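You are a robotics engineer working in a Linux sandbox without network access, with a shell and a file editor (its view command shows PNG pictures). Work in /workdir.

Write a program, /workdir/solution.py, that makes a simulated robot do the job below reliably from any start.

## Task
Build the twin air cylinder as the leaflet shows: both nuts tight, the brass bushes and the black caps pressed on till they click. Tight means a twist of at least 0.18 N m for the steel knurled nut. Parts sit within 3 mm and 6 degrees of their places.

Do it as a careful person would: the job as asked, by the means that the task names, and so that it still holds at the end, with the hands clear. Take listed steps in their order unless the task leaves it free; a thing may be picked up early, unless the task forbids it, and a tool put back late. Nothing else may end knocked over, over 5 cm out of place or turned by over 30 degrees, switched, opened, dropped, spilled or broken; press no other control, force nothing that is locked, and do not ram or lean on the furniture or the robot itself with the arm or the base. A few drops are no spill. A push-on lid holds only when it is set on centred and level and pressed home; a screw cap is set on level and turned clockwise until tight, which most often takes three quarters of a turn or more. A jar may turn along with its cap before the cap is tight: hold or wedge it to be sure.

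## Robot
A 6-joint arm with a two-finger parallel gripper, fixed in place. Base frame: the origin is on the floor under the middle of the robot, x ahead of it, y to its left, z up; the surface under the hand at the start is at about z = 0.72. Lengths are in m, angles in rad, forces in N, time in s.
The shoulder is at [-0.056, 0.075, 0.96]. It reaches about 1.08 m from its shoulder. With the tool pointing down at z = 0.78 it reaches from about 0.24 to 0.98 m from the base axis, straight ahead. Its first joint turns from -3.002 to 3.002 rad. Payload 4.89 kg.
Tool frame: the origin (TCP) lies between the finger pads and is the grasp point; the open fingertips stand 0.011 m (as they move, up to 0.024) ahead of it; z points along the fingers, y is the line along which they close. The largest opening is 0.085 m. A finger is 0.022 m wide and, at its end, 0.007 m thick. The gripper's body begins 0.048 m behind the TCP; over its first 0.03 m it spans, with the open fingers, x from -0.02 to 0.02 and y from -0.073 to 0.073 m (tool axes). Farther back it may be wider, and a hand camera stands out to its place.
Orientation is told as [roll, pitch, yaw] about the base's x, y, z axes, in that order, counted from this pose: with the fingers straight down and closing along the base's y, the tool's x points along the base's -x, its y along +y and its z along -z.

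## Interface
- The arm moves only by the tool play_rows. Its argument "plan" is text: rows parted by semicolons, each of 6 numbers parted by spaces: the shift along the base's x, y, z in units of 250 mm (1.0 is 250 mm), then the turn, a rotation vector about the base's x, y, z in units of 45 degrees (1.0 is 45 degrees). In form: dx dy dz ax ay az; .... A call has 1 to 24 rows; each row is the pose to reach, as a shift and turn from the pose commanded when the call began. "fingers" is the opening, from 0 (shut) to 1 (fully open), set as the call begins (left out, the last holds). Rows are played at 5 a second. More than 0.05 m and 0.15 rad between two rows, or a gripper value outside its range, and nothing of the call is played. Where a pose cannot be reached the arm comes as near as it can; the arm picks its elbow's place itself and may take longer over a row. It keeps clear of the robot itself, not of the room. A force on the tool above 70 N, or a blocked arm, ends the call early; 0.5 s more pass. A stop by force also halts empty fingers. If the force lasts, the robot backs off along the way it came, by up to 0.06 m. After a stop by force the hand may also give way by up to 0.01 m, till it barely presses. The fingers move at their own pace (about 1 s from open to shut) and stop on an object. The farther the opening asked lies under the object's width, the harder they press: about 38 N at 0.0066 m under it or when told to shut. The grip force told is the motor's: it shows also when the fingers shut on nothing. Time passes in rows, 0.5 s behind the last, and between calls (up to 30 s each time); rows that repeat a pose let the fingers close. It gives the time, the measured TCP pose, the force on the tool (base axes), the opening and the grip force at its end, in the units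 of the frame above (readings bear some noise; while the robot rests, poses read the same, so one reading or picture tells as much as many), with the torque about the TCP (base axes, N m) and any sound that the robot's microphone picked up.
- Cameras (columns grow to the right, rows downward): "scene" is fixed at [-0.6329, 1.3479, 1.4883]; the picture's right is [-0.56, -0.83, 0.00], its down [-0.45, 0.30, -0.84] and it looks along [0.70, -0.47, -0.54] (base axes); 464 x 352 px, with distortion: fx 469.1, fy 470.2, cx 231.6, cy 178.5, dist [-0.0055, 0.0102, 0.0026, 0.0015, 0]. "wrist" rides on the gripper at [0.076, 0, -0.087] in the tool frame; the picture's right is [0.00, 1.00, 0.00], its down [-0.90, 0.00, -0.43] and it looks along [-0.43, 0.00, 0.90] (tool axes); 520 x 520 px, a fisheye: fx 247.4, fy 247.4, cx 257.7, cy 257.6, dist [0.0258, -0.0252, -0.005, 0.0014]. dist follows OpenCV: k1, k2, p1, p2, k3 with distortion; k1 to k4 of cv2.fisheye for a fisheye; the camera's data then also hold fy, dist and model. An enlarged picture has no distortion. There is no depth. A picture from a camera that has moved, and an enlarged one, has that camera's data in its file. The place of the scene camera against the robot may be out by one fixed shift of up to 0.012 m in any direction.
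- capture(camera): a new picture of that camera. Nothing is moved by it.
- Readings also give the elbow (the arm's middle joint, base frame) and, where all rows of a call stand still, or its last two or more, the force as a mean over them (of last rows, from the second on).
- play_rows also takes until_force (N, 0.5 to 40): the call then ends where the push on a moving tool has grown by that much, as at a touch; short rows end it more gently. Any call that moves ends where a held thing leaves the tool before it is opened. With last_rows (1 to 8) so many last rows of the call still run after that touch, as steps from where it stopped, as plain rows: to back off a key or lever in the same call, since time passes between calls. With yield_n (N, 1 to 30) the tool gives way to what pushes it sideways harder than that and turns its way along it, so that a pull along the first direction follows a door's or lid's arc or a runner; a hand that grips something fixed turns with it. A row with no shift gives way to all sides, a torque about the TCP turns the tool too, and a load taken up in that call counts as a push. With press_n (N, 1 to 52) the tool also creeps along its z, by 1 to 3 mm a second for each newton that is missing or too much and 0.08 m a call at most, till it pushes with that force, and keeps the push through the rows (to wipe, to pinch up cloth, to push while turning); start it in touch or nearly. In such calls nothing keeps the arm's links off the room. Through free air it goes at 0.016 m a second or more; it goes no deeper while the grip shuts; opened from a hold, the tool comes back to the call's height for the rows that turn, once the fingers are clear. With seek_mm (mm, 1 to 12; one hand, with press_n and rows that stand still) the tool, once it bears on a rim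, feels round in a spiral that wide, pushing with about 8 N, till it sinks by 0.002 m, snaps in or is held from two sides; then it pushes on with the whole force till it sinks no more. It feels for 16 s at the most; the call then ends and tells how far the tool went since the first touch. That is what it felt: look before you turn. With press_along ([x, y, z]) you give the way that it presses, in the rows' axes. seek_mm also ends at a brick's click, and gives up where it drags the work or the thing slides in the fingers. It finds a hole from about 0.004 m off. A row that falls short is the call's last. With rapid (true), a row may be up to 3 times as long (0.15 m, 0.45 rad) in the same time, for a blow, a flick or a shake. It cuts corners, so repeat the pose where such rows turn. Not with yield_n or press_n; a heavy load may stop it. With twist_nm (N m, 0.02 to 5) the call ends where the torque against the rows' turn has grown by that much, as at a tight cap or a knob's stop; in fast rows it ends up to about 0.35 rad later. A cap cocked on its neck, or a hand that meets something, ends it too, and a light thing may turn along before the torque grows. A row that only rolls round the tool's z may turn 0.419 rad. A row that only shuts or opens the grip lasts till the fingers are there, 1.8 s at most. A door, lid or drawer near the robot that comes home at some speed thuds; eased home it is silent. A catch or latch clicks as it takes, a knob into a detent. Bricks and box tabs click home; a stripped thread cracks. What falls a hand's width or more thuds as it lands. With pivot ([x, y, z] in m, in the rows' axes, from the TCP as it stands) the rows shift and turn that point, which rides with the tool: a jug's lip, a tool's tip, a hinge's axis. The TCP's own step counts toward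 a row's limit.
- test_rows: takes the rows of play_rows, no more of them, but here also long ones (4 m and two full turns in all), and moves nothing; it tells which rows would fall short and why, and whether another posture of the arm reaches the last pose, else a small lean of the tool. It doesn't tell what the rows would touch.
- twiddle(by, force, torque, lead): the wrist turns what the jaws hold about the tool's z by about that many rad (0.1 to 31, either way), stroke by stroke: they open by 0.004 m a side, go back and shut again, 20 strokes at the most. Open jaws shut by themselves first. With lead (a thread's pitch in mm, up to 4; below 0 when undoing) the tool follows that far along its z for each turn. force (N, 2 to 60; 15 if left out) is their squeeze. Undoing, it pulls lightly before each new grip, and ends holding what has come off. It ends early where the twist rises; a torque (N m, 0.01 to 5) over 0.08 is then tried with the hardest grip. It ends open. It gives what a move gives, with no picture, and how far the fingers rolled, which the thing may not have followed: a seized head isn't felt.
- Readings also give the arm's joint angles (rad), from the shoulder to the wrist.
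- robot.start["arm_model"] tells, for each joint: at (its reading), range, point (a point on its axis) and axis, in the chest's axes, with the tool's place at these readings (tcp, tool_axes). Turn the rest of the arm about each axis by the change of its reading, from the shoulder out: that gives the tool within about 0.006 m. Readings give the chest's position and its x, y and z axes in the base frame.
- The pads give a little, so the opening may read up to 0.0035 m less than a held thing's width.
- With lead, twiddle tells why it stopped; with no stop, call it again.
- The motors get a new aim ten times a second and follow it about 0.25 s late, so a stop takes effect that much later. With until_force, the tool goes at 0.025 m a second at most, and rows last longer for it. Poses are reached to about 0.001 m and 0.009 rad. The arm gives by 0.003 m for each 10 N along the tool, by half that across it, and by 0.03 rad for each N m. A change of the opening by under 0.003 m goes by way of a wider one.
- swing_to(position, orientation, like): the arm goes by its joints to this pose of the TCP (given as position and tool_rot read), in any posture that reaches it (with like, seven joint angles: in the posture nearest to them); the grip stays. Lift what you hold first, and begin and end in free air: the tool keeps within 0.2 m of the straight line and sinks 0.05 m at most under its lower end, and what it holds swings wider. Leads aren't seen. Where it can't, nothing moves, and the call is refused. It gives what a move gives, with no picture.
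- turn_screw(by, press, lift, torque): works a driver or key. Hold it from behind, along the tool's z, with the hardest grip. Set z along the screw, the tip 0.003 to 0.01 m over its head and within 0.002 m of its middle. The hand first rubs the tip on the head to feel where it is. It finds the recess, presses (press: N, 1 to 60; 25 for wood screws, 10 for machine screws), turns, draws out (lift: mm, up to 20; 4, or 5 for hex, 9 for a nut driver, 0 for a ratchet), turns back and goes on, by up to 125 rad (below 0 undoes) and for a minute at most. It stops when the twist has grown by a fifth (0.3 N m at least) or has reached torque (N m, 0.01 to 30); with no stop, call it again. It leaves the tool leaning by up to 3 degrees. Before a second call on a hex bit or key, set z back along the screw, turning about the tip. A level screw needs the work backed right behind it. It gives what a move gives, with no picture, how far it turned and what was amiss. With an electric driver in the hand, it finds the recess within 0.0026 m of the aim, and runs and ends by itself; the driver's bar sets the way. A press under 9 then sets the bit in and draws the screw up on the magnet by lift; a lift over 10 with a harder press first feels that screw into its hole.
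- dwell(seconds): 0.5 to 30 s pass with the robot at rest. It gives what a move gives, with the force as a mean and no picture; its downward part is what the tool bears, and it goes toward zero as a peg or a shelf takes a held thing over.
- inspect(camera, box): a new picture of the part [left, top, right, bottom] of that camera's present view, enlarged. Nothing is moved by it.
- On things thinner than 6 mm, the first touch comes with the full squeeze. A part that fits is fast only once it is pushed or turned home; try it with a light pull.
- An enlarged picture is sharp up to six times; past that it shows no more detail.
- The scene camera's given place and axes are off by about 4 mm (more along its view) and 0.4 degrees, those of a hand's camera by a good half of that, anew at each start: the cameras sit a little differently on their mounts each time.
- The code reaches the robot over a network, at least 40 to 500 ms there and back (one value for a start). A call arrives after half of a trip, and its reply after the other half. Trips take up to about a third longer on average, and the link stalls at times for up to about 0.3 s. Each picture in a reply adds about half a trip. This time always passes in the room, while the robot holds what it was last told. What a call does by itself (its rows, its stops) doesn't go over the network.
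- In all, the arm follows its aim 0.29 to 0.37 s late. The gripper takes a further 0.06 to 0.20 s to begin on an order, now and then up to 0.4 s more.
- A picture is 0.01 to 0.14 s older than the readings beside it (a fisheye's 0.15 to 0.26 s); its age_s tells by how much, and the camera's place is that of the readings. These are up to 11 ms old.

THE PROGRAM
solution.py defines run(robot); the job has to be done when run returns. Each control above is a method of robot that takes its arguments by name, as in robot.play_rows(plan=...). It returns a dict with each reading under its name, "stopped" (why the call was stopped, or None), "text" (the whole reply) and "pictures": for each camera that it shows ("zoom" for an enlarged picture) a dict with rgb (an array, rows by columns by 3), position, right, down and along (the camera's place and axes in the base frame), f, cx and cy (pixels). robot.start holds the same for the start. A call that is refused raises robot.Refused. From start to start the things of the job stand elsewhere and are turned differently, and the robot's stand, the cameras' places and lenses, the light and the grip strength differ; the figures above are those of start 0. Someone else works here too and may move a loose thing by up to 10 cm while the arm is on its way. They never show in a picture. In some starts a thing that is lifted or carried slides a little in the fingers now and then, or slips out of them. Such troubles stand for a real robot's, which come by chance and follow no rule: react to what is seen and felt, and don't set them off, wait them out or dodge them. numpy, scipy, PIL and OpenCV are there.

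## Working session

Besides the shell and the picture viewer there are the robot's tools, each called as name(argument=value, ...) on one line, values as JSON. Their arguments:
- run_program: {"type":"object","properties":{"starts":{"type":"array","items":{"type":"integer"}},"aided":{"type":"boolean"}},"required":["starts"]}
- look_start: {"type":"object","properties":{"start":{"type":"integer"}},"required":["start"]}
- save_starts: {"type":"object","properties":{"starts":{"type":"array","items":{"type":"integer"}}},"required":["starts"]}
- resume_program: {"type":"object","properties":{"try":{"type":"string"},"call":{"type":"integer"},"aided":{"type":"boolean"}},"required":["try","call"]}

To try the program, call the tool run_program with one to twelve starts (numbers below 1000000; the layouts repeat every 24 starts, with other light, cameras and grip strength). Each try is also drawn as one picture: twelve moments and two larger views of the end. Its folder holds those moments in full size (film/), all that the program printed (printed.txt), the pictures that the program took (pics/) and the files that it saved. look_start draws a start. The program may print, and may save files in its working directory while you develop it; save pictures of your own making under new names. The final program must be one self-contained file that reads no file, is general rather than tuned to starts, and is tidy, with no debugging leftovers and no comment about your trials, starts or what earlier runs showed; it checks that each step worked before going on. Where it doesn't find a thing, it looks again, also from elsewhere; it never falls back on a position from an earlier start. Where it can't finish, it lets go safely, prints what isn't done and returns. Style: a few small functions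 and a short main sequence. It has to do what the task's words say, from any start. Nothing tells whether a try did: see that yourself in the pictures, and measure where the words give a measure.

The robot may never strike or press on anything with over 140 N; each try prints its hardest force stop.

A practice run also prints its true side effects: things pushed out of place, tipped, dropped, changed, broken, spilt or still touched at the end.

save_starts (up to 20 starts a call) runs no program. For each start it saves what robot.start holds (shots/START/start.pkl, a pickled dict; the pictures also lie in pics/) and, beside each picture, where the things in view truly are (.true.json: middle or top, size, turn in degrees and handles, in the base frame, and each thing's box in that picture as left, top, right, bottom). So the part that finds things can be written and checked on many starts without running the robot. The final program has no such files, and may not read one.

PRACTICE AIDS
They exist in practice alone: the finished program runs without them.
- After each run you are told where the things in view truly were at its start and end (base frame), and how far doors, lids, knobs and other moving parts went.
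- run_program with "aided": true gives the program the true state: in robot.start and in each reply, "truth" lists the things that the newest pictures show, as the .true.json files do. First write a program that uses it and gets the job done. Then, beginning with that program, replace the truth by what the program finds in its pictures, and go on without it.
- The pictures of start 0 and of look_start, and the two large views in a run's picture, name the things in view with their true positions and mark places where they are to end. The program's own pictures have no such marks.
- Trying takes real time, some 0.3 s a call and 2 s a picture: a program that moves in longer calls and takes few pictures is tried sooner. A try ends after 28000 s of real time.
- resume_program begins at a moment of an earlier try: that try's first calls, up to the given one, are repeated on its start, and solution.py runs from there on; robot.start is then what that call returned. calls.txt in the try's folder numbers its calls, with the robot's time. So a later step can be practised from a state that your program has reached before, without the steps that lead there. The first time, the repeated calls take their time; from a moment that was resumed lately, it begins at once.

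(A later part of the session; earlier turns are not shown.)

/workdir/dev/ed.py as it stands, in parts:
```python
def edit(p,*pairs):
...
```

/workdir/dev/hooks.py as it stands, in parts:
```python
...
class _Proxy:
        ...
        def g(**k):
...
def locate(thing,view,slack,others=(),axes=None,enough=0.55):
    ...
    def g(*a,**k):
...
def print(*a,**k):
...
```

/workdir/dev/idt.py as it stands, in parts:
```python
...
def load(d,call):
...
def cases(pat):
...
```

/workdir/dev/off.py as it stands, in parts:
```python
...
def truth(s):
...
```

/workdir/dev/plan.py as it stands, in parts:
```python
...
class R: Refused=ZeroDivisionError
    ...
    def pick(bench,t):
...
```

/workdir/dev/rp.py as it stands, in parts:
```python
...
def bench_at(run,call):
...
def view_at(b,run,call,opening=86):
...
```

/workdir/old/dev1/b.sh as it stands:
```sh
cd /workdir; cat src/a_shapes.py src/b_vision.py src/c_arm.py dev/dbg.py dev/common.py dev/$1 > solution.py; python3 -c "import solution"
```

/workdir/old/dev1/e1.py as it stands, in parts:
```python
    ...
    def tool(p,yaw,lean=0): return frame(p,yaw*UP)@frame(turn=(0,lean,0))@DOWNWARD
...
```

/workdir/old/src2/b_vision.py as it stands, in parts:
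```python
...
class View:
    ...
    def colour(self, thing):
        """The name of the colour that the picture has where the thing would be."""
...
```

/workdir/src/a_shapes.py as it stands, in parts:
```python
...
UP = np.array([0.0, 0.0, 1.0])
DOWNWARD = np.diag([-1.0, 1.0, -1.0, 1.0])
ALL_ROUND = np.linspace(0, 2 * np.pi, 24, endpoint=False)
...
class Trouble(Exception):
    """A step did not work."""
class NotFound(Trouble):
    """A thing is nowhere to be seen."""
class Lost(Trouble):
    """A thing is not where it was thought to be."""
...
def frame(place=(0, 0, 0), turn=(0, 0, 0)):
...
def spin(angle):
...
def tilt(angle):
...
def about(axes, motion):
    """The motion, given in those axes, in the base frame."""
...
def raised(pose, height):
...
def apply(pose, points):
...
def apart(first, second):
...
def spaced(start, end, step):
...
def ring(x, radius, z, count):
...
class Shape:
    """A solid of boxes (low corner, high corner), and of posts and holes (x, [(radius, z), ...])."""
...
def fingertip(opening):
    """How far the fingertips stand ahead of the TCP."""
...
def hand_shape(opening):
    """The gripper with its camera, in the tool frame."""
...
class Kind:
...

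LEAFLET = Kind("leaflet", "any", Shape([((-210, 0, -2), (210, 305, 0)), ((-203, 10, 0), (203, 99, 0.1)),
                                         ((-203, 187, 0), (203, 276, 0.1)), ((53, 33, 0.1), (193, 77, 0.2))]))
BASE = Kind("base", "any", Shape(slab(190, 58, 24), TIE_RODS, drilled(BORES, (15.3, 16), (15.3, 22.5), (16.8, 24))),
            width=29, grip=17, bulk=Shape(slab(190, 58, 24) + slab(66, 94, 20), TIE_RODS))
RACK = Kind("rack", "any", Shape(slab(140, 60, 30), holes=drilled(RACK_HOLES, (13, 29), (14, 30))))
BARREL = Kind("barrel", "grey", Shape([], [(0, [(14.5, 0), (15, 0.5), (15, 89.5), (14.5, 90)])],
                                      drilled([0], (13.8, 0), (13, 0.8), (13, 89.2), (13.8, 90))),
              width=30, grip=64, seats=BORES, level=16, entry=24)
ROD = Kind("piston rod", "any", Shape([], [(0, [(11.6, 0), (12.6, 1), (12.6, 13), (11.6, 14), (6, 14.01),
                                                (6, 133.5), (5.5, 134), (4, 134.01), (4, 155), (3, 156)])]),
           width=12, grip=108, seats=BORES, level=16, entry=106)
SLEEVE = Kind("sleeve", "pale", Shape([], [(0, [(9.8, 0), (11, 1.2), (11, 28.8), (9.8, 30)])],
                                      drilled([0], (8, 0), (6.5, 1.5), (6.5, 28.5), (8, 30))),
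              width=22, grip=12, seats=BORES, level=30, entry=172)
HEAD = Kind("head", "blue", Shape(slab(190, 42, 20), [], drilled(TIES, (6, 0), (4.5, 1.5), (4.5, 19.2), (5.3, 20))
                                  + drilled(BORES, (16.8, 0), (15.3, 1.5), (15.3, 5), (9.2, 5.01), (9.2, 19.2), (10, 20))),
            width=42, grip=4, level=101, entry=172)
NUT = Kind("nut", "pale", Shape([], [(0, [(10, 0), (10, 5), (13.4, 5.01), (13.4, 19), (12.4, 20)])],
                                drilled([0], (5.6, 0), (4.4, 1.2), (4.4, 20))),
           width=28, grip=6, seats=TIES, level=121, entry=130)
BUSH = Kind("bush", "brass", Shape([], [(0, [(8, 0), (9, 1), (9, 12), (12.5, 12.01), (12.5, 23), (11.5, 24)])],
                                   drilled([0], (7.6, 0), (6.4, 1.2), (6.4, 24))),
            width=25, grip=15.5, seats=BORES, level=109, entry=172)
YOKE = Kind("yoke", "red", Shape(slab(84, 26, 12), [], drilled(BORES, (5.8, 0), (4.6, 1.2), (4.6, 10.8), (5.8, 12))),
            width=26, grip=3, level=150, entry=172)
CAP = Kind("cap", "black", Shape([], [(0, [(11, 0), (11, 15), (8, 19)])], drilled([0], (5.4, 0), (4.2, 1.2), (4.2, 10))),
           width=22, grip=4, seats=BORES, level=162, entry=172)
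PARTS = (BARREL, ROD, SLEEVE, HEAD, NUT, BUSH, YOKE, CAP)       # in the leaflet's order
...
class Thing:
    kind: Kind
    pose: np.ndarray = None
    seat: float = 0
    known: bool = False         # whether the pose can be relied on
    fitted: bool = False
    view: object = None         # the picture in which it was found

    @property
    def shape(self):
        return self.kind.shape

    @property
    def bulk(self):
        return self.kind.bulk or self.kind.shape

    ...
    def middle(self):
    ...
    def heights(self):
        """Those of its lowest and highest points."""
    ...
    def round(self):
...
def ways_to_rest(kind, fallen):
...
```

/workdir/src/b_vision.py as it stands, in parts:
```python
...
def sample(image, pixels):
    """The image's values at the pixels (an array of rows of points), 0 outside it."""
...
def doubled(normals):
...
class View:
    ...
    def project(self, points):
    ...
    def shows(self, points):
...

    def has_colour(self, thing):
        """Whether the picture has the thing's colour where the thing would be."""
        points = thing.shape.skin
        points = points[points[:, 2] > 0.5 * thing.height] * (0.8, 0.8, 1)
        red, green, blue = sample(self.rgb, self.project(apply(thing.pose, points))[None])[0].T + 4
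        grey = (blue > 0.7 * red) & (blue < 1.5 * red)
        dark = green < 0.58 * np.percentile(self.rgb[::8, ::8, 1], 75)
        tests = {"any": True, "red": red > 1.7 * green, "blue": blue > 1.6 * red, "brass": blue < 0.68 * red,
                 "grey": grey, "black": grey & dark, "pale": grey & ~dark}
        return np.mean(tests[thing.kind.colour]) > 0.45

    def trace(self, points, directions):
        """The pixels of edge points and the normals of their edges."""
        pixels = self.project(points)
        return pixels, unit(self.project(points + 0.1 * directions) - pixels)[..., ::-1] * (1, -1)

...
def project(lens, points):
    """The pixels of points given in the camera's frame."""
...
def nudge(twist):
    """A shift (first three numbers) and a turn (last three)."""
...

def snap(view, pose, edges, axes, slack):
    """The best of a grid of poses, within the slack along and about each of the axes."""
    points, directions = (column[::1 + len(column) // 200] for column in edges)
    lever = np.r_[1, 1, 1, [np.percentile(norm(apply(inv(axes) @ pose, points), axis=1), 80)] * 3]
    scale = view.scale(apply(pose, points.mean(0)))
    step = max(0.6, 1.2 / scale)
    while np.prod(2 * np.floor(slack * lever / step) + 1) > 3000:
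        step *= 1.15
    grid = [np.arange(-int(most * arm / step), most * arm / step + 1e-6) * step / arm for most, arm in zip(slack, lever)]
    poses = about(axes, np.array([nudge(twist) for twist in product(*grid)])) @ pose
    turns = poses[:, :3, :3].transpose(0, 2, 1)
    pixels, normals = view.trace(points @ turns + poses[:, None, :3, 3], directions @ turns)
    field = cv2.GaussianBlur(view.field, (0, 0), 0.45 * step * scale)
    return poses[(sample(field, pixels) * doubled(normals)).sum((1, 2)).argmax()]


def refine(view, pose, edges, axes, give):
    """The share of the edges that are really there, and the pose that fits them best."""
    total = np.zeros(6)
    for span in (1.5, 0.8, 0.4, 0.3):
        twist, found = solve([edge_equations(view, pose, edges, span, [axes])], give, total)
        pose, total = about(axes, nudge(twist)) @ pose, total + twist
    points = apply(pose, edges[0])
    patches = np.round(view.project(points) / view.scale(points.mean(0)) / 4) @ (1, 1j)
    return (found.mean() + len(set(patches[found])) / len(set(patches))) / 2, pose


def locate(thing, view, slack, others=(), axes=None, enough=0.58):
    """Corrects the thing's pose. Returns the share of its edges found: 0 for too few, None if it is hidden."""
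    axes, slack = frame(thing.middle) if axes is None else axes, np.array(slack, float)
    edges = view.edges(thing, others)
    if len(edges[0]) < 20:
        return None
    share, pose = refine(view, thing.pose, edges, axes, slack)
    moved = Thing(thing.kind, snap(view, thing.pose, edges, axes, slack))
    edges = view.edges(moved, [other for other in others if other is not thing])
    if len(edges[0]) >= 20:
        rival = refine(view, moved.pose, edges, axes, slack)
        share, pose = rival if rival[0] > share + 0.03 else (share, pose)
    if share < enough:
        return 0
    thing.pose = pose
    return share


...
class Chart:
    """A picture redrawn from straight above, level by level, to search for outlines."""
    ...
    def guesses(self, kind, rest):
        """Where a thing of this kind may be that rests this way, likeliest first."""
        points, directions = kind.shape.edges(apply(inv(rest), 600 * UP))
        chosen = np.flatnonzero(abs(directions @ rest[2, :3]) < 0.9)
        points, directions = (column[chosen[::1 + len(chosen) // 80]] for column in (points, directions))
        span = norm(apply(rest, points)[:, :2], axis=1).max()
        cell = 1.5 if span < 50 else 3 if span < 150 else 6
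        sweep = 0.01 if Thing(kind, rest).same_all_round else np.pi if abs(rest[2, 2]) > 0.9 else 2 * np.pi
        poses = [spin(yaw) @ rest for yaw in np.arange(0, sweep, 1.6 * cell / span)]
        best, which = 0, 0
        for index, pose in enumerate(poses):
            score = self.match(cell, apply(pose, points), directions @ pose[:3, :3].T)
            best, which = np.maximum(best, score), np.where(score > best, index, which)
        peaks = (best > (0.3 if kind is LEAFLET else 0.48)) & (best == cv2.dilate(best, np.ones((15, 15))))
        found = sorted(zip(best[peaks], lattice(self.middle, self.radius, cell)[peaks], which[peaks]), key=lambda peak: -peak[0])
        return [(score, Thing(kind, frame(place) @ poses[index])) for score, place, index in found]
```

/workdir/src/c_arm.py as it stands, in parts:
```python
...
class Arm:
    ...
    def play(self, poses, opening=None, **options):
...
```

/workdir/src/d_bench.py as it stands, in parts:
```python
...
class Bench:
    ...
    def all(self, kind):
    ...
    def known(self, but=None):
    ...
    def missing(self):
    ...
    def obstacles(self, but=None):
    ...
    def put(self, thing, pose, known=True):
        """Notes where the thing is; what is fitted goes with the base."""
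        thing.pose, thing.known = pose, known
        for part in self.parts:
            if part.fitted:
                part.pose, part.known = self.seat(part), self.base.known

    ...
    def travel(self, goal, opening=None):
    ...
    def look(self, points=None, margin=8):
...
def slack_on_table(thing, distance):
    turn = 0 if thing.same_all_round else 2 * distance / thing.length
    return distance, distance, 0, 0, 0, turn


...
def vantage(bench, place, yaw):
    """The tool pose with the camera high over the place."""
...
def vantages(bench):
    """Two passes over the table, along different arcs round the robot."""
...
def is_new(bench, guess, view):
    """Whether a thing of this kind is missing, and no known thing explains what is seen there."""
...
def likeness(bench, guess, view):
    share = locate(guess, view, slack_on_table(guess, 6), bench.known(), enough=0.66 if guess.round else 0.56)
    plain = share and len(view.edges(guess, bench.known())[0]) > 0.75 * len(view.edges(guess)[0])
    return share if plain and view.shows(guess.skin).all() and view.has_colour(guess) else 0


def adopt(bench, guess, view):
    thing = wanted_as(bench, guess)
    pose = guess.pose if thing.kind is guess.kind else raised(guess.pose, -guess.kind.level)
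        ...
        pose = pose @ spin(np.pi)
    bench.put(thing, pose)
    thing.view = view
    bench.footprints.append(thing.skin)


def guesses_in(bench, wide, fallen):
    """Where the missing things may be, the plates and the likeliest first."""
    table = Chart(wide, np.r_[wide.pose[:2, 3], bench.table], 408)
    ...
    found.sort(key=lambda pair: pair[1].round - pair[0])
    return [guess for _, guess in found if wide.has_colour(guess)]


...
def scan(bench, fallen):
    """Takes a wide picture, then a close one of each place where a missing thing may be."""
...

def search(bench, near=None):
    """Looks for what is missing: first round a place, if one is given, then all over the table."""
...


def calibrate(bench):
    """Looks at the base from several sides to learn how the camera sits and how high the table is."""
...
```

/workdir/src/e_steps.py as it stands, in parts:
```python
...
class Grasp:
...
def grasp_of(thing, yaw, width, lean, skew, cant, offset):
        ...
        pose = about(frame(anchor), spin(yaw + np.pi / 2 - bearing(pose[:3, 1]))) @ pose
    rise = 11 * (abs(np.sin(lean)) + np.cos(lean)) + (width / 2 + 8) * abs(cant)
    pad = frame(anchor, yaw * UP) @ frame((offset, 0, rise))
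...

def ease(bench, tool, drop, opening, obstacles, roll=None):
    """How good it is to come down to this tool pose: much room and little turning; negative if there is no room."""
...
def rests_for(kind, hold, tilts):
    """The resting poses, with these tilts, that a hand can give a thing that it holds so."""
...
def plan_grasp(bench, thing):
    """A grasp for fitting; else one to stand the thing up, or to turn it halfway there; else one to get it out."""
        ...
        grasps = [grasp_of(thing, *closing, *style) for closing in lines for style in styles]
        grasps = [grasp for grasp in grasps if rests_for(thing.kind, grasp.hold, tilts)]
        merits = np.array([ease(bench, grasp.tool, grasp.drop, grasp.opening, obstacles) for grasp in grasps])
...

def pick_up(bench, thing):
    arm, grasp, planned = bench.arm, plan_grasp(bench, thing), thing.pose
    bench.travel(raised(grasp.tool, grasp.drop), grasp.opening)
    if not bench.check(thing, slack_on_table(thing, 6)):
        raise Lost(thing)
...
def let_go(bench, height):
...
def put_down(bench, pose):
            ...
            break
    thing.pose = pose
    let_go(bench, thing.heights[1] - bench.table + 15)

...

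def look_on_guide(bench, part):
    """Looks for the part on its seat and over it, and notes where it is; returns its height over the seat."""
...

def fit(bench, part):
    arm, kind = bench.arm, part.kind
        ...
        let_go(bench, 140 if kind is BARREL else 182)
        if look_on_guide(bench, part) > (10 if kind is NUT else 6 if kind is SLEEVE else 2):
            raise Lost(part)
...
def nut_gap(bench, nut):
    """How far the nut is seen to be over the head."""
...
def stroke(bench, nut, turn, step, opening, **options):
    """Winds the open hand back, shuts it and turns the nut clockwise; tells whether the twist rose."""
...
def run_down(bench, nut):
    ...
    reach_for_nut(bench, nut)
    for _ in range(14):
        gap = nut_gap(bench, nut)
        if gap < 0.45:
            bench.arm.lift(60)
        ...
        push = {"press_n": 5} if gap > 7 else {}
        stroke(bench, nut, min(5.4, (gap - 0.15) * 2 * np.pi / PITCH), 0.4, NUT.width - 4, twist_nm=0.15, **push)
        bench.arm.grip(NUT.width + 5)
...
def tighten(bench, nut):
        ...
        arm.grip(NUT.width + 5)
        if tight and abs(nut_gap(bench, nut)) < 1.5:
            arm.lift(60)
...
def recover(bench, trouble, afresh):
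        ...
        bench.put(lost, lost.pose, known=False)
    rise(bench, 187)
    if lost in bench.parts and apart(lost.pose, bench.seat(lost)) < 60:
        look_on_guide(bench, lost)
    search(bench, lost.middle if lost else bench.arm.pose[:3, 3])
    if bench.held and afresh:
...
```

View /tmp/m.png

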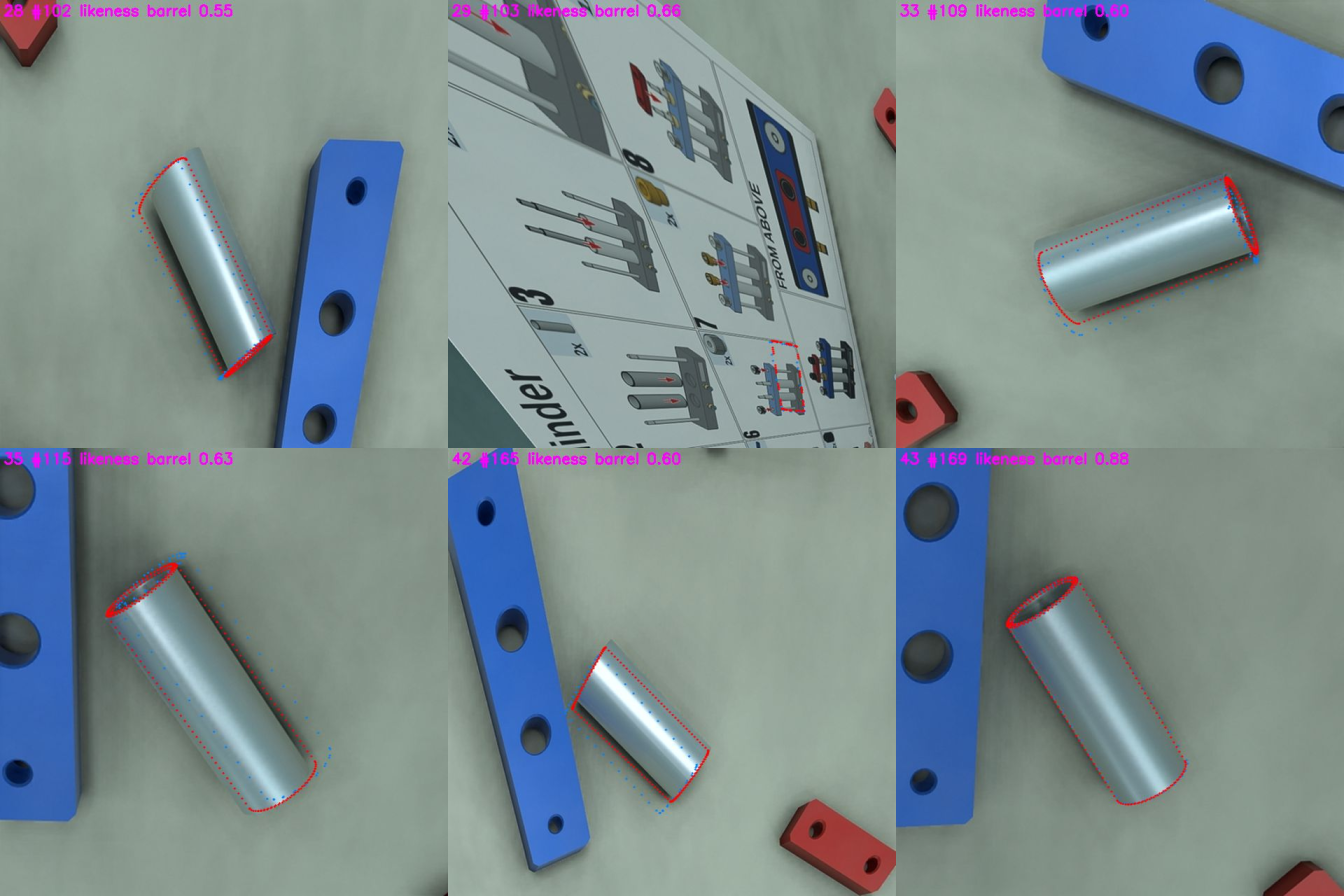

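```bash
cd /workdir && rm -rf old/src3 && cp -r src old/src3 && cat dev/ed.py && cat > /tmp/e.py <<'E'
exec(open('/workdir/dev/ed.py').read())
edit('src/a_shapes.py',
('''LEAFLET = Kind("leaflet", "any", Shape([((-210, 0, -2), (210, 305, 0)), ((-203, 10, 0), (203, 99, 0.1)),
                                         ((-203, 187, 0), (203, 276, 0.1)), ((53, 33, 0.1), (193, 77, 0.2))]))''',
'''LEAFLET = Kind("leaflet", "any", Shape([((-210, 0, -2), (210, 305, 0)), ((-200, 10, -7), (200, 295, -1)),
                                         ((-203, 10, 0), (203, 99, 0.1)), ((-203, 187, 0), (203, 276, 0.1)),
                                         ((53, 33, 0.1), (193, 77, 0.2))]))'''),
('''    fitted: bool = False
''','''    fitted: bool = False
    propped: bool = False       # whether it lies with one end on something
'''))
edit('src/b_vision.py',
('''    def has_colour(self, thing):''','''    def trace(''','''    def share_of(self, colour, points):
        """The share of the points that are seen in that colour."""
        red, green, blue = sample(self.rgb, self.project(points)[None])[0].T + 4
        grey = (blue > 0.7 * red) & (blue < 1.5 * red)
        dark = green < 0.58 * np.percentile(self.rgb[::8, ::8, 1], 75)
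        tests = {"any": True, "red": red > 1.7 * green, "blue": blue > 1.6 * red, "brass": blue < 0.68 * red,
                 "grey": grey, "black": grey & dark, "pale": grey & ~dark}
        return np.mean(tests[colour])

    def has_colour(self, thing):
        points = thing.shape.skin
        upper = points[points[:, 2] > 0.5 * thing.height] * (0.8, 0.8, 1)
        return self.share_of(thing.kind.colour, apply(thing.pose, upper)) > 0.45

'''),
('''def snap(''','''def refine(''','''def snap(view, pose, edges, axes, slack):
    """The best few of a grid of poses, within the slack along and about each of the axes."""
    points, directions = (column[::1 + len(column) // 200] for column in edges)
    arms = [norm(np.cross(apply(inv(axes) @ pose, points), axis), axis=1) for axis in np.eye(3)]
    lever, scale = np.r_[1, 1, 1, np.percentile(arms, 80, axis=1)], view.scale(apply(pose, points.mean(0)))
    step = max(0.6, 1.2 / scale)
    while np.prod(2 * np.floor(slack * lever / step) + 1) > 3000:
        step *= 1.15
    grid = np.array(list(product(*(range(-most, most + 1) for most in np.int32(slack * lever / step)))))
    poses = about(axes, np.array([nudge(twist) for twist in grid * step / lever])) @ pose
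    turns = poses[:, :3, :3].transpose(0, 2, 1)
    pixels, normals = view.trace(points @ turns + poses[:, None, :3, 3], directions @ turns)
    field = cv2.GaussianBlur(view.field, (0, 0), 0.45 * step * scale)
    order = np.argsort(-(sample(field, pixels) * doubled(normals)).sum((1, 2)))
    for _ in range(8):
        if len(order):
            yield poses[order[0]]
            order = order[abs(grid[order] - grid[order[0]]).max(1) > max(1, 1.5 / step)]


'''),
('''    moved = Thing(thing.kind, snap(view''','''    if share < enough:''','''    for start in snap(view, thing.pose, edges, axes, slack):
        edges = view.edges(Thing(thing.kind, start), [other for other in others if other is not thing])
        if len(edges[0]) >= 20:
            rival = refine(view, start, edges, axes, slack)
            share, pose = rival if rival[0] > share + 0.03 else (share, pose)
        if not 0.35 < share < 0.8:
            break
'''),
('''        chosen = np.flatnonzero(abs(dir''','''        sweep = ''','''        outline = apply(rest, points)[:, :2]
        span = norm(outline, axis=1).max()
        cell = 1.5 if span < 50 else 3 if span < 150 else 6
        chosen = np.flatnonzero(abs(directions @ rest[2, :3]) < 0.9)
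        chosen = np.sort(chosen[np.unique(np.round(outline[chosen] / cell), axis=0, return_index=True)[1]])
        points, directions = (column[chosen[::1 + len(chosen) // 80]] for column in (points, directions))
'''))
E
python3 /tmp/e.py; grep -n "def trace\|def refine\|if share < enough\|sweep =" src/b_vision.py; ls dev runs | head -80 | tr '\n' ' '
```

```text
def edit(p,*pairs):
    p='/workdir/'+p; t=open(p).read()
    for pr in pairs:
        if len(pr)==2:
            assert t.count(pr[0])==1,(p,pr[0],t.count(pr[0])); t=t.replace(*pr)
        else:
            a=t.index(pr[0]); b=t.index(pr[1],a) if pr[1] else len(t); t=t[:a]+pr[2]+t[b:]
    open(p,'w').write(t)
75:    def trace(self, points, directions):
155:def refine(view, pose, edges, axes, give):
180:    if share < enough:
231:        sweep = 0.01 if Thing(kind, rest).same_all_round else np.pi if abs(rest[2, 2]) > 0.9 else 2 * np.pi
dev: b.sh ed.py fall.py fall1.py hooks.py idt.py lay.py leaf.pkl logm.py mont.py off.py ortho.py plan.py reach.py rp.py stat.py t1.py t2.py t3.py tr.sh  runs: 003_start1 004_start1 005_start6 006_start6 007_start6 008_start6 009_start6 010_start6 011_start6 012_start6 013_start6 014_start6 015_start0 015_start1 015_start12 015_start14 015_start17 015_start2 015_start3 015_start5 016_start16 016_start19 016_start23 016_start6 017_start0 017_start12 017_start13 017_start14 017_start17 017_start20 017_start22 017_start3 017_start4 017_start5 018_start25 018_start26 018_start29 018_start31 018_start32 018_start33 
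```

```bash
cd /workdir && cat > /tmp/t.py <<'E'
exec(open('/workdir/dev/rp.py').read())
R=collections.defaultdict(list); t0=time.time()
for d,call,t,share,ok,name in cases('017*'):
    v=load(d,call); u=Thing(t.kind,t.pose); s=locate(u,v,slack_on_table(u,6),enough=0) or 0
    if ok or v.has_colour(u): R[t.kind.name,ok].append((round(s,2),d[-8:],name))
for k in sorted(R): print(k,len(R[k]),[float(r[0]) for r in sorted(R[k])[:7]] if k[1] else [(float(a),b,c) for a,b,c in sorted(R[k])[::-1][:4]],'med %.2f'%np.median([r[0] for r in R[k]]))
print(time.time()-t0)
E
cat > /tmp/t2.py <<'E'
exec(open('/workdir/dev/rp.py').read())
R=collections.defaultdict(list); F=collections.defaultdict(list)
for d in sorted(glob.glob('runs/01[678]*')):
    s=int(d.split('start')[1]); T=truth(s)
    W=[int(l.split()[0]) for l in open(d+'/calls.txt') if l.split()[-1]=='capture'][:3]
    for c in W[1:]:
        v=load(d,c); ch=Chart(v,np.r_[v.pose[:2,3],720],408)
        for kind in (BASE,RACK,BARREL,SLEEVE,HEAD,NUT,BUSH,YOKE,CAP):
            G=ch.guesses(kind,ways_to_rest(kind,False)[0]); F[kind.name].append(sum(v.has_colour(g) for _,g in G))
            for t in T:
                if t.kind is kind and apart(t.pose,v.pose)<230 and v.shows(t.skin).all(): R[kind.name].append(max([sc for sc,g in G if apart(g.pose,t.pose)<14],default=0))
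for k in R: print(k,len(R[k]),np.percentile(R[k],(0,5,15,50)),'guesses/view %.1f'%np.mean(F[k]))
E
(python3 /tmp/t.py > /tmp/o1 2>&1 &) ; python3 /tmp/t2.py; sleep 5; cat /tmp/o1
```

```text
rack 18 [0.63 0.63 0.65 0.69] guesses/view 2.0
barrel 32 [0.53 0.56 0.58 0.63] guesses/view 4.9
sleeve 33 [0.51 0.6  0.64 0.72] guesses/view 9.1
base 17 [0.71 0.73 0.74 0.76] guesses/view 1.9
nut 39 [0.64 0.74 0.77 0.82] guesses/view 7.3
yoke 11 [0.77 0.78 0.8  0.83] guesses/view 0.4
cap 31 [0.72 0.75 0.77 0.84] guesses/view 6.5
bush 31 [0.   0.62 0.66 0.73] guesses/view 2.4
head 9 [0.81 0.82 0.85 0.86] guesses/view 1.2
('barrel', False) 6 [(0.8, '7_start5', 'f037'), (0.59, '7_start5', 'f043'), (0.56, '7_start5', 'f044'), (0.51, '7_start5', 'f045')] med 0.54
('barrel', True) 40 [0.67, 0.69, 0.71, 0.72, 0.72, 0.72, 0.72] med 0.78
('base', True) 10 [0.78, 0.79, 0.79, 0.82, 0.83, 0.83, 0.87] med 0.83
('bush', True) 21 [0.89, 0.91, 0.91, 0.92, 0.92, 0.92, 0.92] med 0.93
('cap', True) 27 [0.84, 0.86, 0.88, 0.9, 0.91, 0.91, 0.91] med 0.95
('head', True) 11 [0.71, 0.74, 0.77, 0.77, 0.81, 0.84, 0.85] med 0.84
('nut', True) 21 [0.7, 0.76, 0.82, 0.83, 0.83, 0.83, 0.84] med 0.86
('rack', True) 10 [0.63, 0.68, 0.7, 0.73, 0.77, 0.78, 0.82] med 0.78
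('sleeve', True) 25 [0.73, 0.76, 0.77, 0.79, 0.83, 0.84, 0.84] med 0.86
('yoke', True) 15 [0.87, 0.87, 0.91, 0.91, 0.91, 0.95, 0.95] med 0.95
20.605509757995605
```

```bash
cd /workdir && grep -c propped src/*.py; cat > /tmp/e.py <<'E'
exec(open('/workdir/dev/ed.py').read())
edit('src/d_bench.py',
('''        thing.pose, thing.known = pose, known
''','''        thing.pose, thing.known, thing.propped = pose, known, False
'''),
('''    return distance, distance, 0, 0, 0, turn
''','''    return distance, distance, *((3, 0.05, 0.05) if thing.propped else (0, 0, 0)), turn
'''),
('''    return share if plain and view.shows(guess.skin).all() and view.has_colour(guess) else 0
''','''    return share - 0.1 * guess.propped if plain and view.shows(guess.skin).all() and view.has_colour(guess) else 0
'''),
('''    thing.view = view
''','''    thing.view, thing.propped = view, guess.propped
'''),
('''def guesses_in(''','''def proppings(guess, eye):
    """Poses with one end raised in which a long part that lies there would look much the same."""
    along, ray = guess.pose[:3, 2 if guess.round else 0], eye - guess.middle
    if guess.kind in PARTS and guess.length > 80 and abs(along[2]) < 0.5:
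        for rise in (-50, -36, -24, -12, 12, 24, 36, 50):
            pose = about(frame(guess.middle), frame(turn=np.cross(along, UP) * rise / guess.length)) @ guess.pose
            sunk = guess.heights[0] - Thing(guess.kind, pose).heights[0]
            yield Thing(guess.kind, frame(ray * sunk / ray[2]) @ pose, propped=True)


def guesses_in('''),
('''    return [guess for _, guess in found if wide.has_colour(guess)]
''','''    guesses = [guess for _, guess in found if wide.has_colour(guess)]
    return [each for guess in guesses for each in (guess, *proppings(guess, wide.pose[:3, 3]))] if fallen else guesses
'''),
('''def search(bench, near=None):''','''def calibrate(''','''def search(bench, near=None, needed=None):
    """Looks for what is missing, first near the place given. Low parts that are not needed yet may stay hidden."""
    close_by = [] if near is None else [vantage(bench, near + (shift, shift, 0), yaw)
                                        for shift, yaw in ((0, 1.57), (60, 0.3), (-60, -1.57))]
    for count, pose in enumerate(close_by + list(vantages(bench))):
        if bench.missing() or not (count or bench.held):
            bench.travel(pose, None if bench.held else 85)
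            scan(bench, fallen=near is not None or count > 10)
    if any(thing is needed or thing.height > 50 for thing in bench.missing()):
        raise NotFound("not found: " + ", ".join(thing.kind.name for thing in bench.missing()))


'''))
edit('src/e_steps.py',
('''    rise = 11 * (abs''','''    across = max([*pose[:3, :3].T, *-pose[:3, :3].T], key=closing.dot)
    pose = about(frame(anchor), frame(turn=np.cross(across, closing))) @ pose
    rise = 11 * (abs'''),
('''def pick_up(bench, thing):
''','''def pick_up(bench, thing):
    if not thing.known:
        raise Lost(thing)
'''),
('''    thing.pose = pose
    let_go(''','''    bench.put(thing, pose)
    let_go('''),
('''def look_on_guide(''','''def fit(bench''','''def look_on_guide(bench, part, enough):
    """Looks for the part on its seat and over it, and notes where it is; returns its height over the seat."""
    arm, kind, seat = bench.arm, part.kind, bench.seat(part)
    if kind is SLEEVE or apart(arm.pose, seat) > 15:
        steep = (frame(np.r_[seat[:2, 3], bench.table + 215], yaw * UP) @ DOWNWARD @ frame((-35, 0, 0)) for yaw in ALL_ROUND)
        bench.travel(max(steep, key=lambda tool: ease(bench, tool, 0, 40, bench.obstacles(part))))
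    arm.play([arm.aim])
    guesses = [Thing(kind, raised(seat, height)) for height in spaced(65 * (kind is SLEEVE), kind.entry - kind.level, 7)]
    view = bench.look(np.vstack([Thing(kind, seat).skin, guesses[-1].skin]), 14)
    shares = {guess: locate(guess, view, (2, 2, 4, 0, 0, 0.03 * (not part.round)), bench.known(part), enough=enough)
              for guess in guesses}
    found = [guess for guess in guesses if shares[guess] and (part.round or view.has_colour(guess))]
    covers_piston = kind is SLEEVE and view.share_of("brass", apply(seat, ring(0, 9.5, 0, 60)[0])) < 0.1
    bench.put(part, max(found, key=shares.get).pose if found else seat, known=bool(found or covers_piston))
    return (part.pose - seat)[2, 3] if part.known else np.inf


'''),
('if look_on_guide(bench, part) >','if look_on_guide(bench, part, enough=0.7 if kind is SLEEVE else 0.58) >'),
('        look_on_guide(bench, lost)\n','        look_on_guide(bench, lost, enough=0.72)\n'),
('''    for _ in range(14):
        gap = nut_gap(bench, nut)
        if gap < 0.45:''','''    snug = False
    for _ in range(14):
        gap = nut_gap(bench, nut)
        if gap < (1.8 if snug else 0.45):'''),
('''        stroke(bench, nut, min(5.4''','''        snug = stroke(bench, nut, min(5.4'''),
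('abs(nut_gap(bench, nut)) < 1.5','abs(nut_gap(bench, nut)) < 1.8'),
('''    rise(bench, 187)
    if lost in bench.parts and apart(lost.pose, bench.seat(lost)) < 60:''','''    last_seen = lost.pose if lost and lost.pose is not None else bench.arm.pose
    rise(bench, 187)
    if lost in bench.parts and apart(last_seen, bench.seat(lost)) < 60:'''),
('search(bench, lost.middle if lost else bench.arm.pose[:3, 3])','search(bench, last_seen[:3, 3], lost)'))
E
python3 /tmp/e.py && cat > /tmp/t.py <<'E'
exec(open('/workdir/dev/rp.py').read())
for run,c0,c,seat in (('018_start26',120,125,-26),('018_start26',136,141,26),('018_start32',131,136,-26),('018_start32',147,152,26),('018_start32',156,161,26),('018_start29',170,170,-26),('018_start29',190,190,26)):
    b=bench_at(run,c0); v=view_at(b,run,c,32); p=[x for x in b.all(SLEEVE) if x.seat==seat][0]
    P=apply(b.seat(p),ring(0,9.5,0,60)[0]); r,g,bl=sample(v.rgb,v.project(P)[None])[0].T+4
    print(run,c,v.share_of('brass',P),np.sort(bl/r)[::6], [round(locate(Thing(SLEEVE,raised(b.seat(p),h)),v,(2,2,4,0,0,0),b.known(p),enough=0) or 0,2).__float__() for h in spaced(65,142,7)])
E
python3 /tmp/t.py
```

```text
src/a_shapes.py:1
src/b_vision.py:0
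src/c_arm.py:0
src/d_bench.py:0
src/e_steps.py:0
018_start26 125 0.2833333333333333 [0.23 0.29 0.35 0.97 1.04 1.05 1.05 1.06 1.07 1.11] [0.34, 0.33, 0.41, 0.38, 0.29, 0.25, 0.2, 0.31, 0.3, 0.21, 0.18, 0.19]
018_start26 141 0.21666666666666667 [0.26 0.3  0.64 0.96 0.98 1.   1.03 1.08 1.11 1.13] [0.53, 0.51, 0.51, 0.42, 0.27, 0.27, 0.29, 0.23, 0.2, 0.12, 0.06, 0.11]
018_start32 136 0.13333333333333333 [0.19 0.57 1.07 1.09 1.1  1.11 1.12 1.13 1.15 1.16] [0.35, 0.49, 0.54, 0.41, 0.39, 0.3, 0.3, 0.31, 0.24, 0.31, 0.2, 0.16]
018_start32 152 0.16666666666666666 [0.21 0.34 0.94 1.07 1.09 1.1  1.11 1.12 1.15 1.16] [0.55, 0.55, 0.41, 0.48, 0.36, 0.3, 0.28, 0.33, 0.27, 0.32, 0.23, 0.21]
018_start32 161 0.15 [0.24 0.35 1.05 1.09 1.1  1.1  1.12 1.12 1.14 1.16] [0.6, 0.53, 0.51, 0.41, 0.44, 0.29, 0.28, 0.26, 0.29, 0.26, 0.2, 0.19]
018_start29 170 0.0 [1.07 1.13 1.16 1.17 1.19 1.2  1.21 1.22 1.23 1.23] [0.41, 0.39, 0.34, 0.28, 0.28, 0.26, 0.25, 0.19, 0.21, 0.19, 0.15, 0.17]
018_start29 190 0.0 [0.8  1.09 1.13 1.19 1.2  1.22 1.23 1.24 1.25 1.27] [0.43, 0.42, 0.41, 0.32, 0.31, 0.35, 0.27, 0.23, 0.27, 0.26, 0.22, 0.17]
```

```bash
cd /workdir && cat > /tmp/e.py <<'E'
exec(open('/workdir/dev/ed.py').read())
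edit('src/e_steps.py',('view.share_of("brass", apply(seat, ring(0, 9.5, 0, 60)[0])) < 0.1','view.share_of("shaded brass", apply(seat, ring(0, 9.5, 0, 60)[0])) < 0.055'))
edit('src/b_vision.py',('''                 "grey": grey,''','''                 "shaded brass": blue < 0.58 * red, "grey": grey,'''))
E
python3 /tmp/e.py; cat > /tmp/t.py <<'E'
exec(open('/workdir/dev/rp.py').read())
ims=[]
for run,c0,c,mid,kind in (('018_start31',118,124,(723,436,729),ROD),('018_start33',193,197,(457,629,729),ROD),('018_start25',232,254,(386,770,745),ROD),('018_start26',152,163,(787,355,749),HEAD)):
    b=bench_at(run,c0); t=b.held; b.held=None; t.known=False
    if run=='018_start31': [x for x in b.all(BUSH) if x.pose[1,3]<420][0].pose[:2,3]=804,363
    if run=='018_start33': [x for x in b.all(SLEEVE) if x.pose[1,3]<700][0].pose[:2,3]=495,636
    v=view_at(b,run,c); t0=time.time(); G=guesses_in(b,v,True); N=[g for g in G if is_new(b,g,v)]
    print(run,len(G),len(N),'%.1fs'%(time.time()-t0),[g.middle.round().tolist() for g in N][:12])
    g=min(N,key=lambda g:norm(g.middle-mid)); adopt(b,g,v); t0=time.time()
    try:
        gr=plan_grasp(b,t); print('  grasp',gr.tool[:3,3],gr.tool[:3,2],'hold',gr.hold[:3,3],'via',None if gr.via is None else (gr.via[:3,3],gr.via[:3,2]),'%.1fs'%(time.time()-t0))
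    except Trouble as e: print(e,time.time()-t0)
    if kind is HEAD:
        t.known=False
        for cc in (175,177):
            z=view_at(b,run,cc,57)
            for g in N[:9]:
                u=Thing(kind,g.pose,propped=g.propped); t0=time.time(); s=locate(u,z,slack_on_table(u,6),enough=0); print('   ',cc,g.middle,'%.2f'%s,u.middle,u.pose[:3,2],'%.1fs'%(time.time()-t0))
E
python3 /tmp/t.py
```

```text
018_start31 186 53 2.8s [[723.0, 438.0, 729.0], [720.0, 436.0, 752.0], [721.0, 437.0, 746.0], [722.0, 437.0, 740.0], [722.0, 437.0, 734.0], [722.0, 437.0, 735.0], [722.0, 437.0, 740.0], [721.0, 437.0, 746.0], [720.0, 436.0, 753.0], [779.0, 251.0, 734.0], [744.0, 251.0, 818.0], [333.0, 150.0, 729.0]]
the piston rod cannot be grasped where it is 6.163233041763306
018_start33 168 64 2.6s [[460.0, 629.0, 729.0], [460.0, 627.0, 752.0], [460.0, 628.0, 746.0], [460.0, 628.0, 740.0], [460.0, 628.0, 734.0], [460.0, 628.0, 734.0], [460.0, 628.0, 740.0], [460.0, 628.0, 746.0], [460.0, 627.0, 752.0], [145.0, 266.0, 729.0], [162.0, 284.0, 752.0], [157.0, 279.0, 746.0]]
  grasp [432.81 655.68 747.08] [ 0.  0. -1.] hold [-39.91   0.    13.67] via (array([199.57, 641.49, 732.68]), array([ 0.97, -0.26,  0.  ])) 2.1s
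018_start25 86 61 2.7s [[386.0, 768.0, 752.0], [387.0, 769.0, 745.0], [439.0, 635.0, 729.0], [434.0, 637.0, 752.0], [436.0, 637.0, 745.0], [437.0, 636.0, 740.0], [438.0, 636.0, 734.0], [438.0, 636.0, 734.0], [437.0, 636.0, 740.0], [436.0, 637.0, 746.0], [434.0, 637.0, 752.0], [511.0, 677.0, 729.0]]
  grasp [394.33 758.77 763.71] [ 0.18 -0.25 -0.95] hold [-59.68   0.    15.93] via (array([433.91, 554.26, 732.48]), array([-0.97, -0.26,  0.  ])) 2.3s
018_start26 45 45 4.2s [[794.0, 355.0, 730.0], [788.0, 354.0, 754.0], [790.0, 354.0, 747.0], [791.0, 355.0, 741.0], [793.0, 355.0, 735.0], [793.0, 355.0, 735.0], [791.0, 355.0, 741.0], [790.0, 354.0, 747.0], [788.0, 354.0, 754.0], [791.0, 355.0, 730.0], [786.0, 354.0, 754.0], [787.0, 354.0, 747.0]]
  grasp [774.55 351.3  749.88] [-0.51  0.19 -0.84] hold [ -4.73   0.   -11.65] via (array([794.54, 323.15, 814.5 ]), array([ 0.5 , -0.87,  0.  ])) 1.4s
    175 [794.05 355.35 729.5 ] 0.59 [790.8  354.99 729.5 ] [0. 0. 1.] 0.8s
    175 [788.48 353.9  753.87] 0.96 [789.48 354.51 748.58] [ 0.2  -0.    0.98] 0.2s
    175 [790.   354.29 747.21] 0.95 [789.5  354.52 748.38] [ 0.2  -0.    0.98] 0.2s
    175 [791.33 354.64 741.39] 0.96 [789.52 354.52 748.23] [ 0.2  -0.    0.98] 0.2s
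    175 [792.68 355.   735.48] 0.95 [789.54 354.53 748.08] [ 0.2  -0.    0.98] 0.2s
    175 [792.68 355.   735.48] 0.73 [790.47 354.64 747.61] [ 0.15 -0.    0.99] 0.7s
    175 [791.33 354.64 741.39] 0.61 [791.61 354.82 743.09] [ 0.   -0.01  1.  ] 0.7s
    175 [790.   354.29 747.21] 0.59 [792.22 354.69 751.31] [-0.   -0.02  1.  ] 0.7s
    175 [788.48 353.9  753.87] 0.56 [790.7  354.55 750.97] [-0.21 -0.03  0.98] 0.7s
    177 [794.05 355.35 729.5 ] 0.27 [800.15 357.97 729.5 ] [0. 0. 1.] 0.3s
    177 [788.48 353.9  753.87] 0.89 [786.59 354.59 748.46] [0.2  0.02 0.98] 0.2s
    177 [790.   354.29 747.21] 0.87 [786.63 354.59 748.44] [0.2  0.02 0.98] 0.2s
    177 [791.33 354.64 741.39] 0.87 [786.68 354.59 748.41] [0.2  0.02 0.98] 0.2s
    177 [792.68 355.   735.48] 0.78 [786.98 354.63 748.05] [0.2  0.01 0.98] 0.6s
    177 [792.68 355.   735.48] 0.23 [791.6  355.3  737.57] [-0.03 -0.01  1.  ] 0.2s
    177 [791.33 354.64 741.39] 0.27 [789.24 355.11 742.65] [-0.05 -0.03  1.  ] 0.2s
    177 [790.   354.29 747.21] 0.30 [791.72 354.29 750.08] [-0.08 -0.01  1.  ] 0.2s
    177 [788.48 353.9  753.87] 0.27 [792.44 356.09 754.81] [-0.22 -0.01  0.98] 0.2s
```

```bash
cd /workdir && cat > /tmp/e.py <<'E'
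exec(open('/workdir/dev/ed.py').read())
edit('src/d_bench.py',('(-50, -36, -24, -12, 12, 24, 36, 50)','(-42, -18, 18, 42)'))
edit('src/e_steps.py',
('''    rise = 11 * (abs''','''def ease(''','''    opening = min(85, width / np.cos(skew) + 28 * abs(np.tan(skew)) + (9 if cant or offset else 14))
    rise = 11 * (abs(np.sin(lean)) + np.cos(lean)) + (opening / 2 + 5) * abs(cant)
    pad = frame(anchor, yaw * UP) @ frame((offset, 0, rise))
    hand = tilt(lean) @ DOWNWARD @ frame((0, 0, 11 - fingertip(width)))
    misfit = about(frame((thing.middle - pad[:3, 3]) * UP), frame(turn=(cant, 0, 0))) @ spin(skew)
    return Grasp(pad @ misfit @ hand, width, opening, inv(pad @ hand) @ pose, thing.heights[1] - anchor[2] + 22)


def shuts_on(thing, grasp):
    """Whether nothing of the thing keeps the fingers from shutting to the width."""
    return not thing.round or hand_shape(round(grasp.width) + 3).gap(apply(grasp.hold, thing.shape.skin)).min() > 0


def grasp_styles(thing):
    """Leans, skews, cants and offsets across the fingers, the simplest first."""
    leans = (0, 0.1, 0.2, 0.32, 0.45, 0.58, 0.7, 0.8, 0.9)
    if thing.kind in (HEAD, YOKE):
        skews, cants, reach, costs = (0, 0.2, 0.4, 0.6, 0.8)[:4 + (thing.kind is YOKE)], (0, 0.1, 0.2), 0.12, (1, 2, 8, 0.06)
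    elif abs(thing.pose[2, 2]) < 0.9:
        skews, cants, reach, costs = (0, 0.2, 0.4), (0, 0.15, 0.3), 0.45, (1, 2, 3, 0.03)
    else:
        skews, cants, reach, costs = [0], [0], 0.45, (1, 2, 3, 0.03)
    styles = product(leans, skews, cants, [offset for offset in (0, 2, 8, 20, 45) if offset < reach * thing.length])
    return [list(product(*({-size, size} for size in style))) for style in sorted(styles, key=np.array(costs).dot)]


'''),
('if rests_for(thing.kind, grasp.hold, tilts)]','if rests_for(thing.kind, grasp.hold, tilts) and shuts_on(thing, grasp)]'))
E
python3 /tmp/e.py; sed -i 's/if kind is HEAD:/if 0:/; s/,\[g.middle.round().tolist() for g in N\]\[:12\]//' /tmp/t.py; python3 /tmp/t.py; cat dev/fall.py
```

```text
018_start31 110 32 2.5s
  grasp [750.78 414.25 750.07] [-0.58  0.44 -0.69] hold [-67.67  -0.    93.52] via (array([447.11, 452.24, 720.36]), array([0., 0., 1.])) 4.0s
018_start33 100 36 2.6s
  grasp [441.6  651.28 749.78] [-0.58  0.44 -0.69] hold [22.39  0.   46.89] via (array([274.91, 621.3 , 720.08]), array([0., 0., 1.])) 2.3s
018_start25 50 34 2.4s
  grasp [394.01 758.31 767.14] [ 0.18 -0.25 -0.95] hold [-59.72   0.    13.63] via (array([433.91, 554.26, 732.48]), array([-0.97, -0.26,  0.  ])) 5.9s
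018_start26 25 25 4.6s
  grasp [793.23 353.5  752.98] [-0.43  0.07 -0.9 ] hold [11.08  0.   -2.27] via (array([794.54, 323.15, 814.5 ]), array([ 0.5 , -0.87,  0.  ])) 0.7s
# planner dry run with fallen parts at random places
__name__='x'
exec(open('/workdir/dev/plan.py').read())
for s in map(int,sys.argv[1:]):
    rng=np.random.default_rng(s); T=truth(s); note=[]
    for t in T:
        if t.kind in PARTS and rng.random()<.5:
            for _ in range(100):
                W=ways_to_rest(t.kind,True); i=rng.integers(1,len(W)); p=frame(np.r_[t.pose[:2,3]+rng.uniform(-70,70,2),720],rng.uniform(0,7)*UP)@W[i]
                if norm(p[:2,3]-(60,0))<900 and all(t.shape.gap(apply(inv(p),u.skin)).min()>3 for u in T+[Thing(LEAFLET,L[s%24])] if u is not t): t.pose=p; note.append(t.kind.name[-6:]+str(i)); break
    t0=time.time(); o=sim(s,T); print(s,'%.0fs'%(time.time()-t0),note,'\n   ','; '.join(o).replace(' skew0.0','').replace('lean',''),flush=True)
```

```bash
cd /workdir && cat dev/plan.py | head -60; (timeout 500 python3 dev/fall.py 1 2 3 4 5 6 7 8 > /tmp/o1 2>&1 &); timeout 500 python3 dev/fall.py 9 10 11 12 13 14 15 16 > /tmp/o2 2>&1; sleep 20; cat /tmp/o1 /tmp/o2 | grep -o -E "^[0-9]+ [0-9]+s|FAIL[^;]*|Trace.*|.*Error.*" | tr '\n' ' '
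```

```text
# offline dry run of the planner on the true layouts
exec(open('/workdir/dev/off.py').read())
L=pickle.load(open('/workdir/dev/leaf.pkl','rb'))
for s_,c,y in ((0,(106,389),173),(12,(370,-254),93),(23,(376,7),95)): L[s_]=frame((*c,720),np.radians(y)*UP)@frame((0,-96.5,0),(np.pi/3,0,0))
class R: Refused=ZeroDivisionError
def sim(s,T=None):
    r=R(); r.start=start_of(s%24); b=Bench(r); arm=b.arm; b.put(b.leaflet,L[s%24]); out=[]
    for t in T or truth(s): adopt(b,t,None)
    def go(p,o=None,plan=True):
        if plan:
            w=b.way(p,max(o or 0,arm.opening))
            if b.lowest(w[1][0])>260 and len(w[0])>1: out.append('high%d'%b.lowest(w[1][0]))
            m=b.room([q for l in w for q in arm.links.through(l,16)],max(o or 0,arm.opening),b.obstacles(b.held),-99,bool(b.held))
            if m<8: out.append('way%.0f'%m)
        arm.aim=arm.pose=p; arm.joints=[arm.links.roll(p)]; arm.opening=o or arm.opening
    def pick(bench,t):
        g=plan_grasp(b,t); go(raised(g.tool,g.drop),g.opening); b.held,b.hold,b.width=t,g.hold,g.width; arm.opening=t.kind.width
        lean=np.pi-slant(g.tool); m=ease(b,g.tool,g.drop,g.opening,b.obstacles(t))
        if lean>.01 or m<8: out.append('%s r%d lean%.2f%s skew%.1f off%.0f m%.0f'%(t.kind.name[-6:],norm((t.middle-arm.links.shoulder)[:2]),lean,'u' if g.tool[2,0]>0 else 'd',norm(turn_between(t.pose,g.tool@g.hold)) if not t.round else 0,norm((apply(g.tool,(0,0,12))-t.middle)[:2]),m))
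        return g
    global pick_up,let_go
    pick_up=pick; arm.play=arm.move=lambda *a,**k:0; b.check=lambda *a:1
    def let_go(bench,h): b.held=None
    try:
        p0=b.base.pose; bring_base_near(b)
        if apart(p0,b.base.pose): out.append('BASE moved %.0f'%apart(p0,b.base.pose)); go(b.base.pose@inv(p0)@arm.aim,plan=False)
        for t in b.parts:
            while (g:=pick(b,t)).via is not None:
                go(raised(g.via,30)@inv(b.hold)); t.pose=g.via; b.held=None; go(raised(arm.aim,max(0,t.skin[:,2].max()-720+15-b.lowest(arm.aim))),t.kind.width+9,False)
            k=t.kind; depth={SLEEVE:SLEEVE_RELEASE,NUT:THREAD_START}.get(k,k.level); turn=over_seat(b,t,b.hold,depth,-2.4 if k is NUT else None)
            low=raised(b.seat(t)@turn,depth-k.level)@inv(b.hold); m=ease(b,low,k.entry+35-depth,k.width+9,b.obstacles(t))
            if m<4: out.append('%s seat m%.0f'%(k.name,m))
            go(raised(low,k.entry+35-depth)); b.held=None; t.fitted=True; b.put(b.base,b.base.pose); go(raised(low,(140 if k is BARREL else 182)-b.lowest(low)),k.width+9,False)
    except Trouble as e: out.append('FAIL '+str(e)+' '+(t.kind.name))
    return out
if __name__=='__main__':
  for s in map(int,sys.argv[1:]):
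    t0=time.time(); o=sim(s); print(s,'%.0fs'%(time.time()-t0),'; '.join(o),flush=True)
9 43s 10 88s 
```

```bash
cd /workdir && python3 - <<'E'
exec(open('/workdir/dev/ed.py').read())
edit('dev/plan.py',('''            while (g:=pick(b,t)).via is not None:
''','''            n=0
            while (g:=pick(b,t)).via is not None:
                n+=1; out.append('>%.0f,%.0f z%.0f'%(*g.via[:2,3],g.via[2,2]))
                if n>4: raise Trouble('loop')
'''))
E
(timeout 400 python3 dev/fall.py 1 2 3 4 5 6 > /tmp/o1 2>&1 &); timeout 400 python3 dev/fall.py 11 12 13 14 15 16 > /tmp/o2 2>&1; sleep 10; cat /tmp/o1 /tmp/o2 | grep -o -E "^[0-9]+ [0-9]+s|.{0,330}FAIL[^;]*|Trace.*|.*Error.*"
```

```text
1 64s
    BASE moved 25; barrel r697 0.70u off15 m8; >404,407 z1; on rod r819 0.00d off27 m4; >319,472 z0; on rod r613 0.70u off17 m16; >374,527 z1; sleeve r418 0.70d off7 m16; >314,347 z1; >415,546 z0; sleeve r654 0.70d off7 m16; >404,557 z1; nut r838 0.70d off8 m16; >845,139 z0; >845,139 z0; >845,139 z0; >845,139 z0; >845,139 z0; FAIL loop nut
2 42s
    on rod r859 0.81d off17 m7; >645,543 z1; sleeve r703 0.00d off2 m4; >649,438 z0; >649,438 z0; >649,438 z0; >649,438 z0; >649,438 z0; FAIL loop sleeve
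3 47s
4 25s
    BASE moved 42; barrel r715 0.70d off15 m16; >286,676 z1; on rod r849 0.80u off25 m6; >346,676 z1; on rod r740 0.81u off19 m4; >466,496 z1; >436,751 z0; >436,751 z0; >436,751 z0; >436,751 z0; >436,751 z0; FAIL loop sleeve
5 41s
6 55s
11 24s
    barrel r832 0.70d off15 m16; >433,677 z1; >425,664 z0; >425,664 z0; >425,664 z0; >425,664 z0; >425,664 z0; FAIL loop sleeve
12 64s
13 69s
1 z0; way8; barrel r811 0.70d off7 m7; >672,533 z1; >304,734 z0; on rod r833 0.70u off25 m15; >372,773 z1; way4; sleeve r725 0.75d off8 m5; >432,593 z1; nut r812 0.00d off0 m6; >575,316 z0; nut r613 0.81d off10 m4; >582,323 z1; way6; bush r732 0.45d off8 m7; >576,313 z0; way7; >579,312 z0; >579,312 z0; >579,312 z0; >579,312 z0; FAIL loop bush
14 85s
8; >418,771 z1; head r1014 0.70d skew0.2 off1 m16; >868,261 z1; nut r856 0.70d off8 m16; >665,584 z0; nut r840 0.80u off9 m4; >658,591 z1; bush r679 0.70d off8 m16; >685,302 z0; bush r692 0.70d off8 m16; >688,291 z1; yoke r1004 0.70d skew0.6 off0 m16; >868,261 z1; >606,505 z0; >606,505 z0; >606,505 z0; >606,505 z0; >606,505 z0; FAIL loop cap
15 67s
16 55s
```

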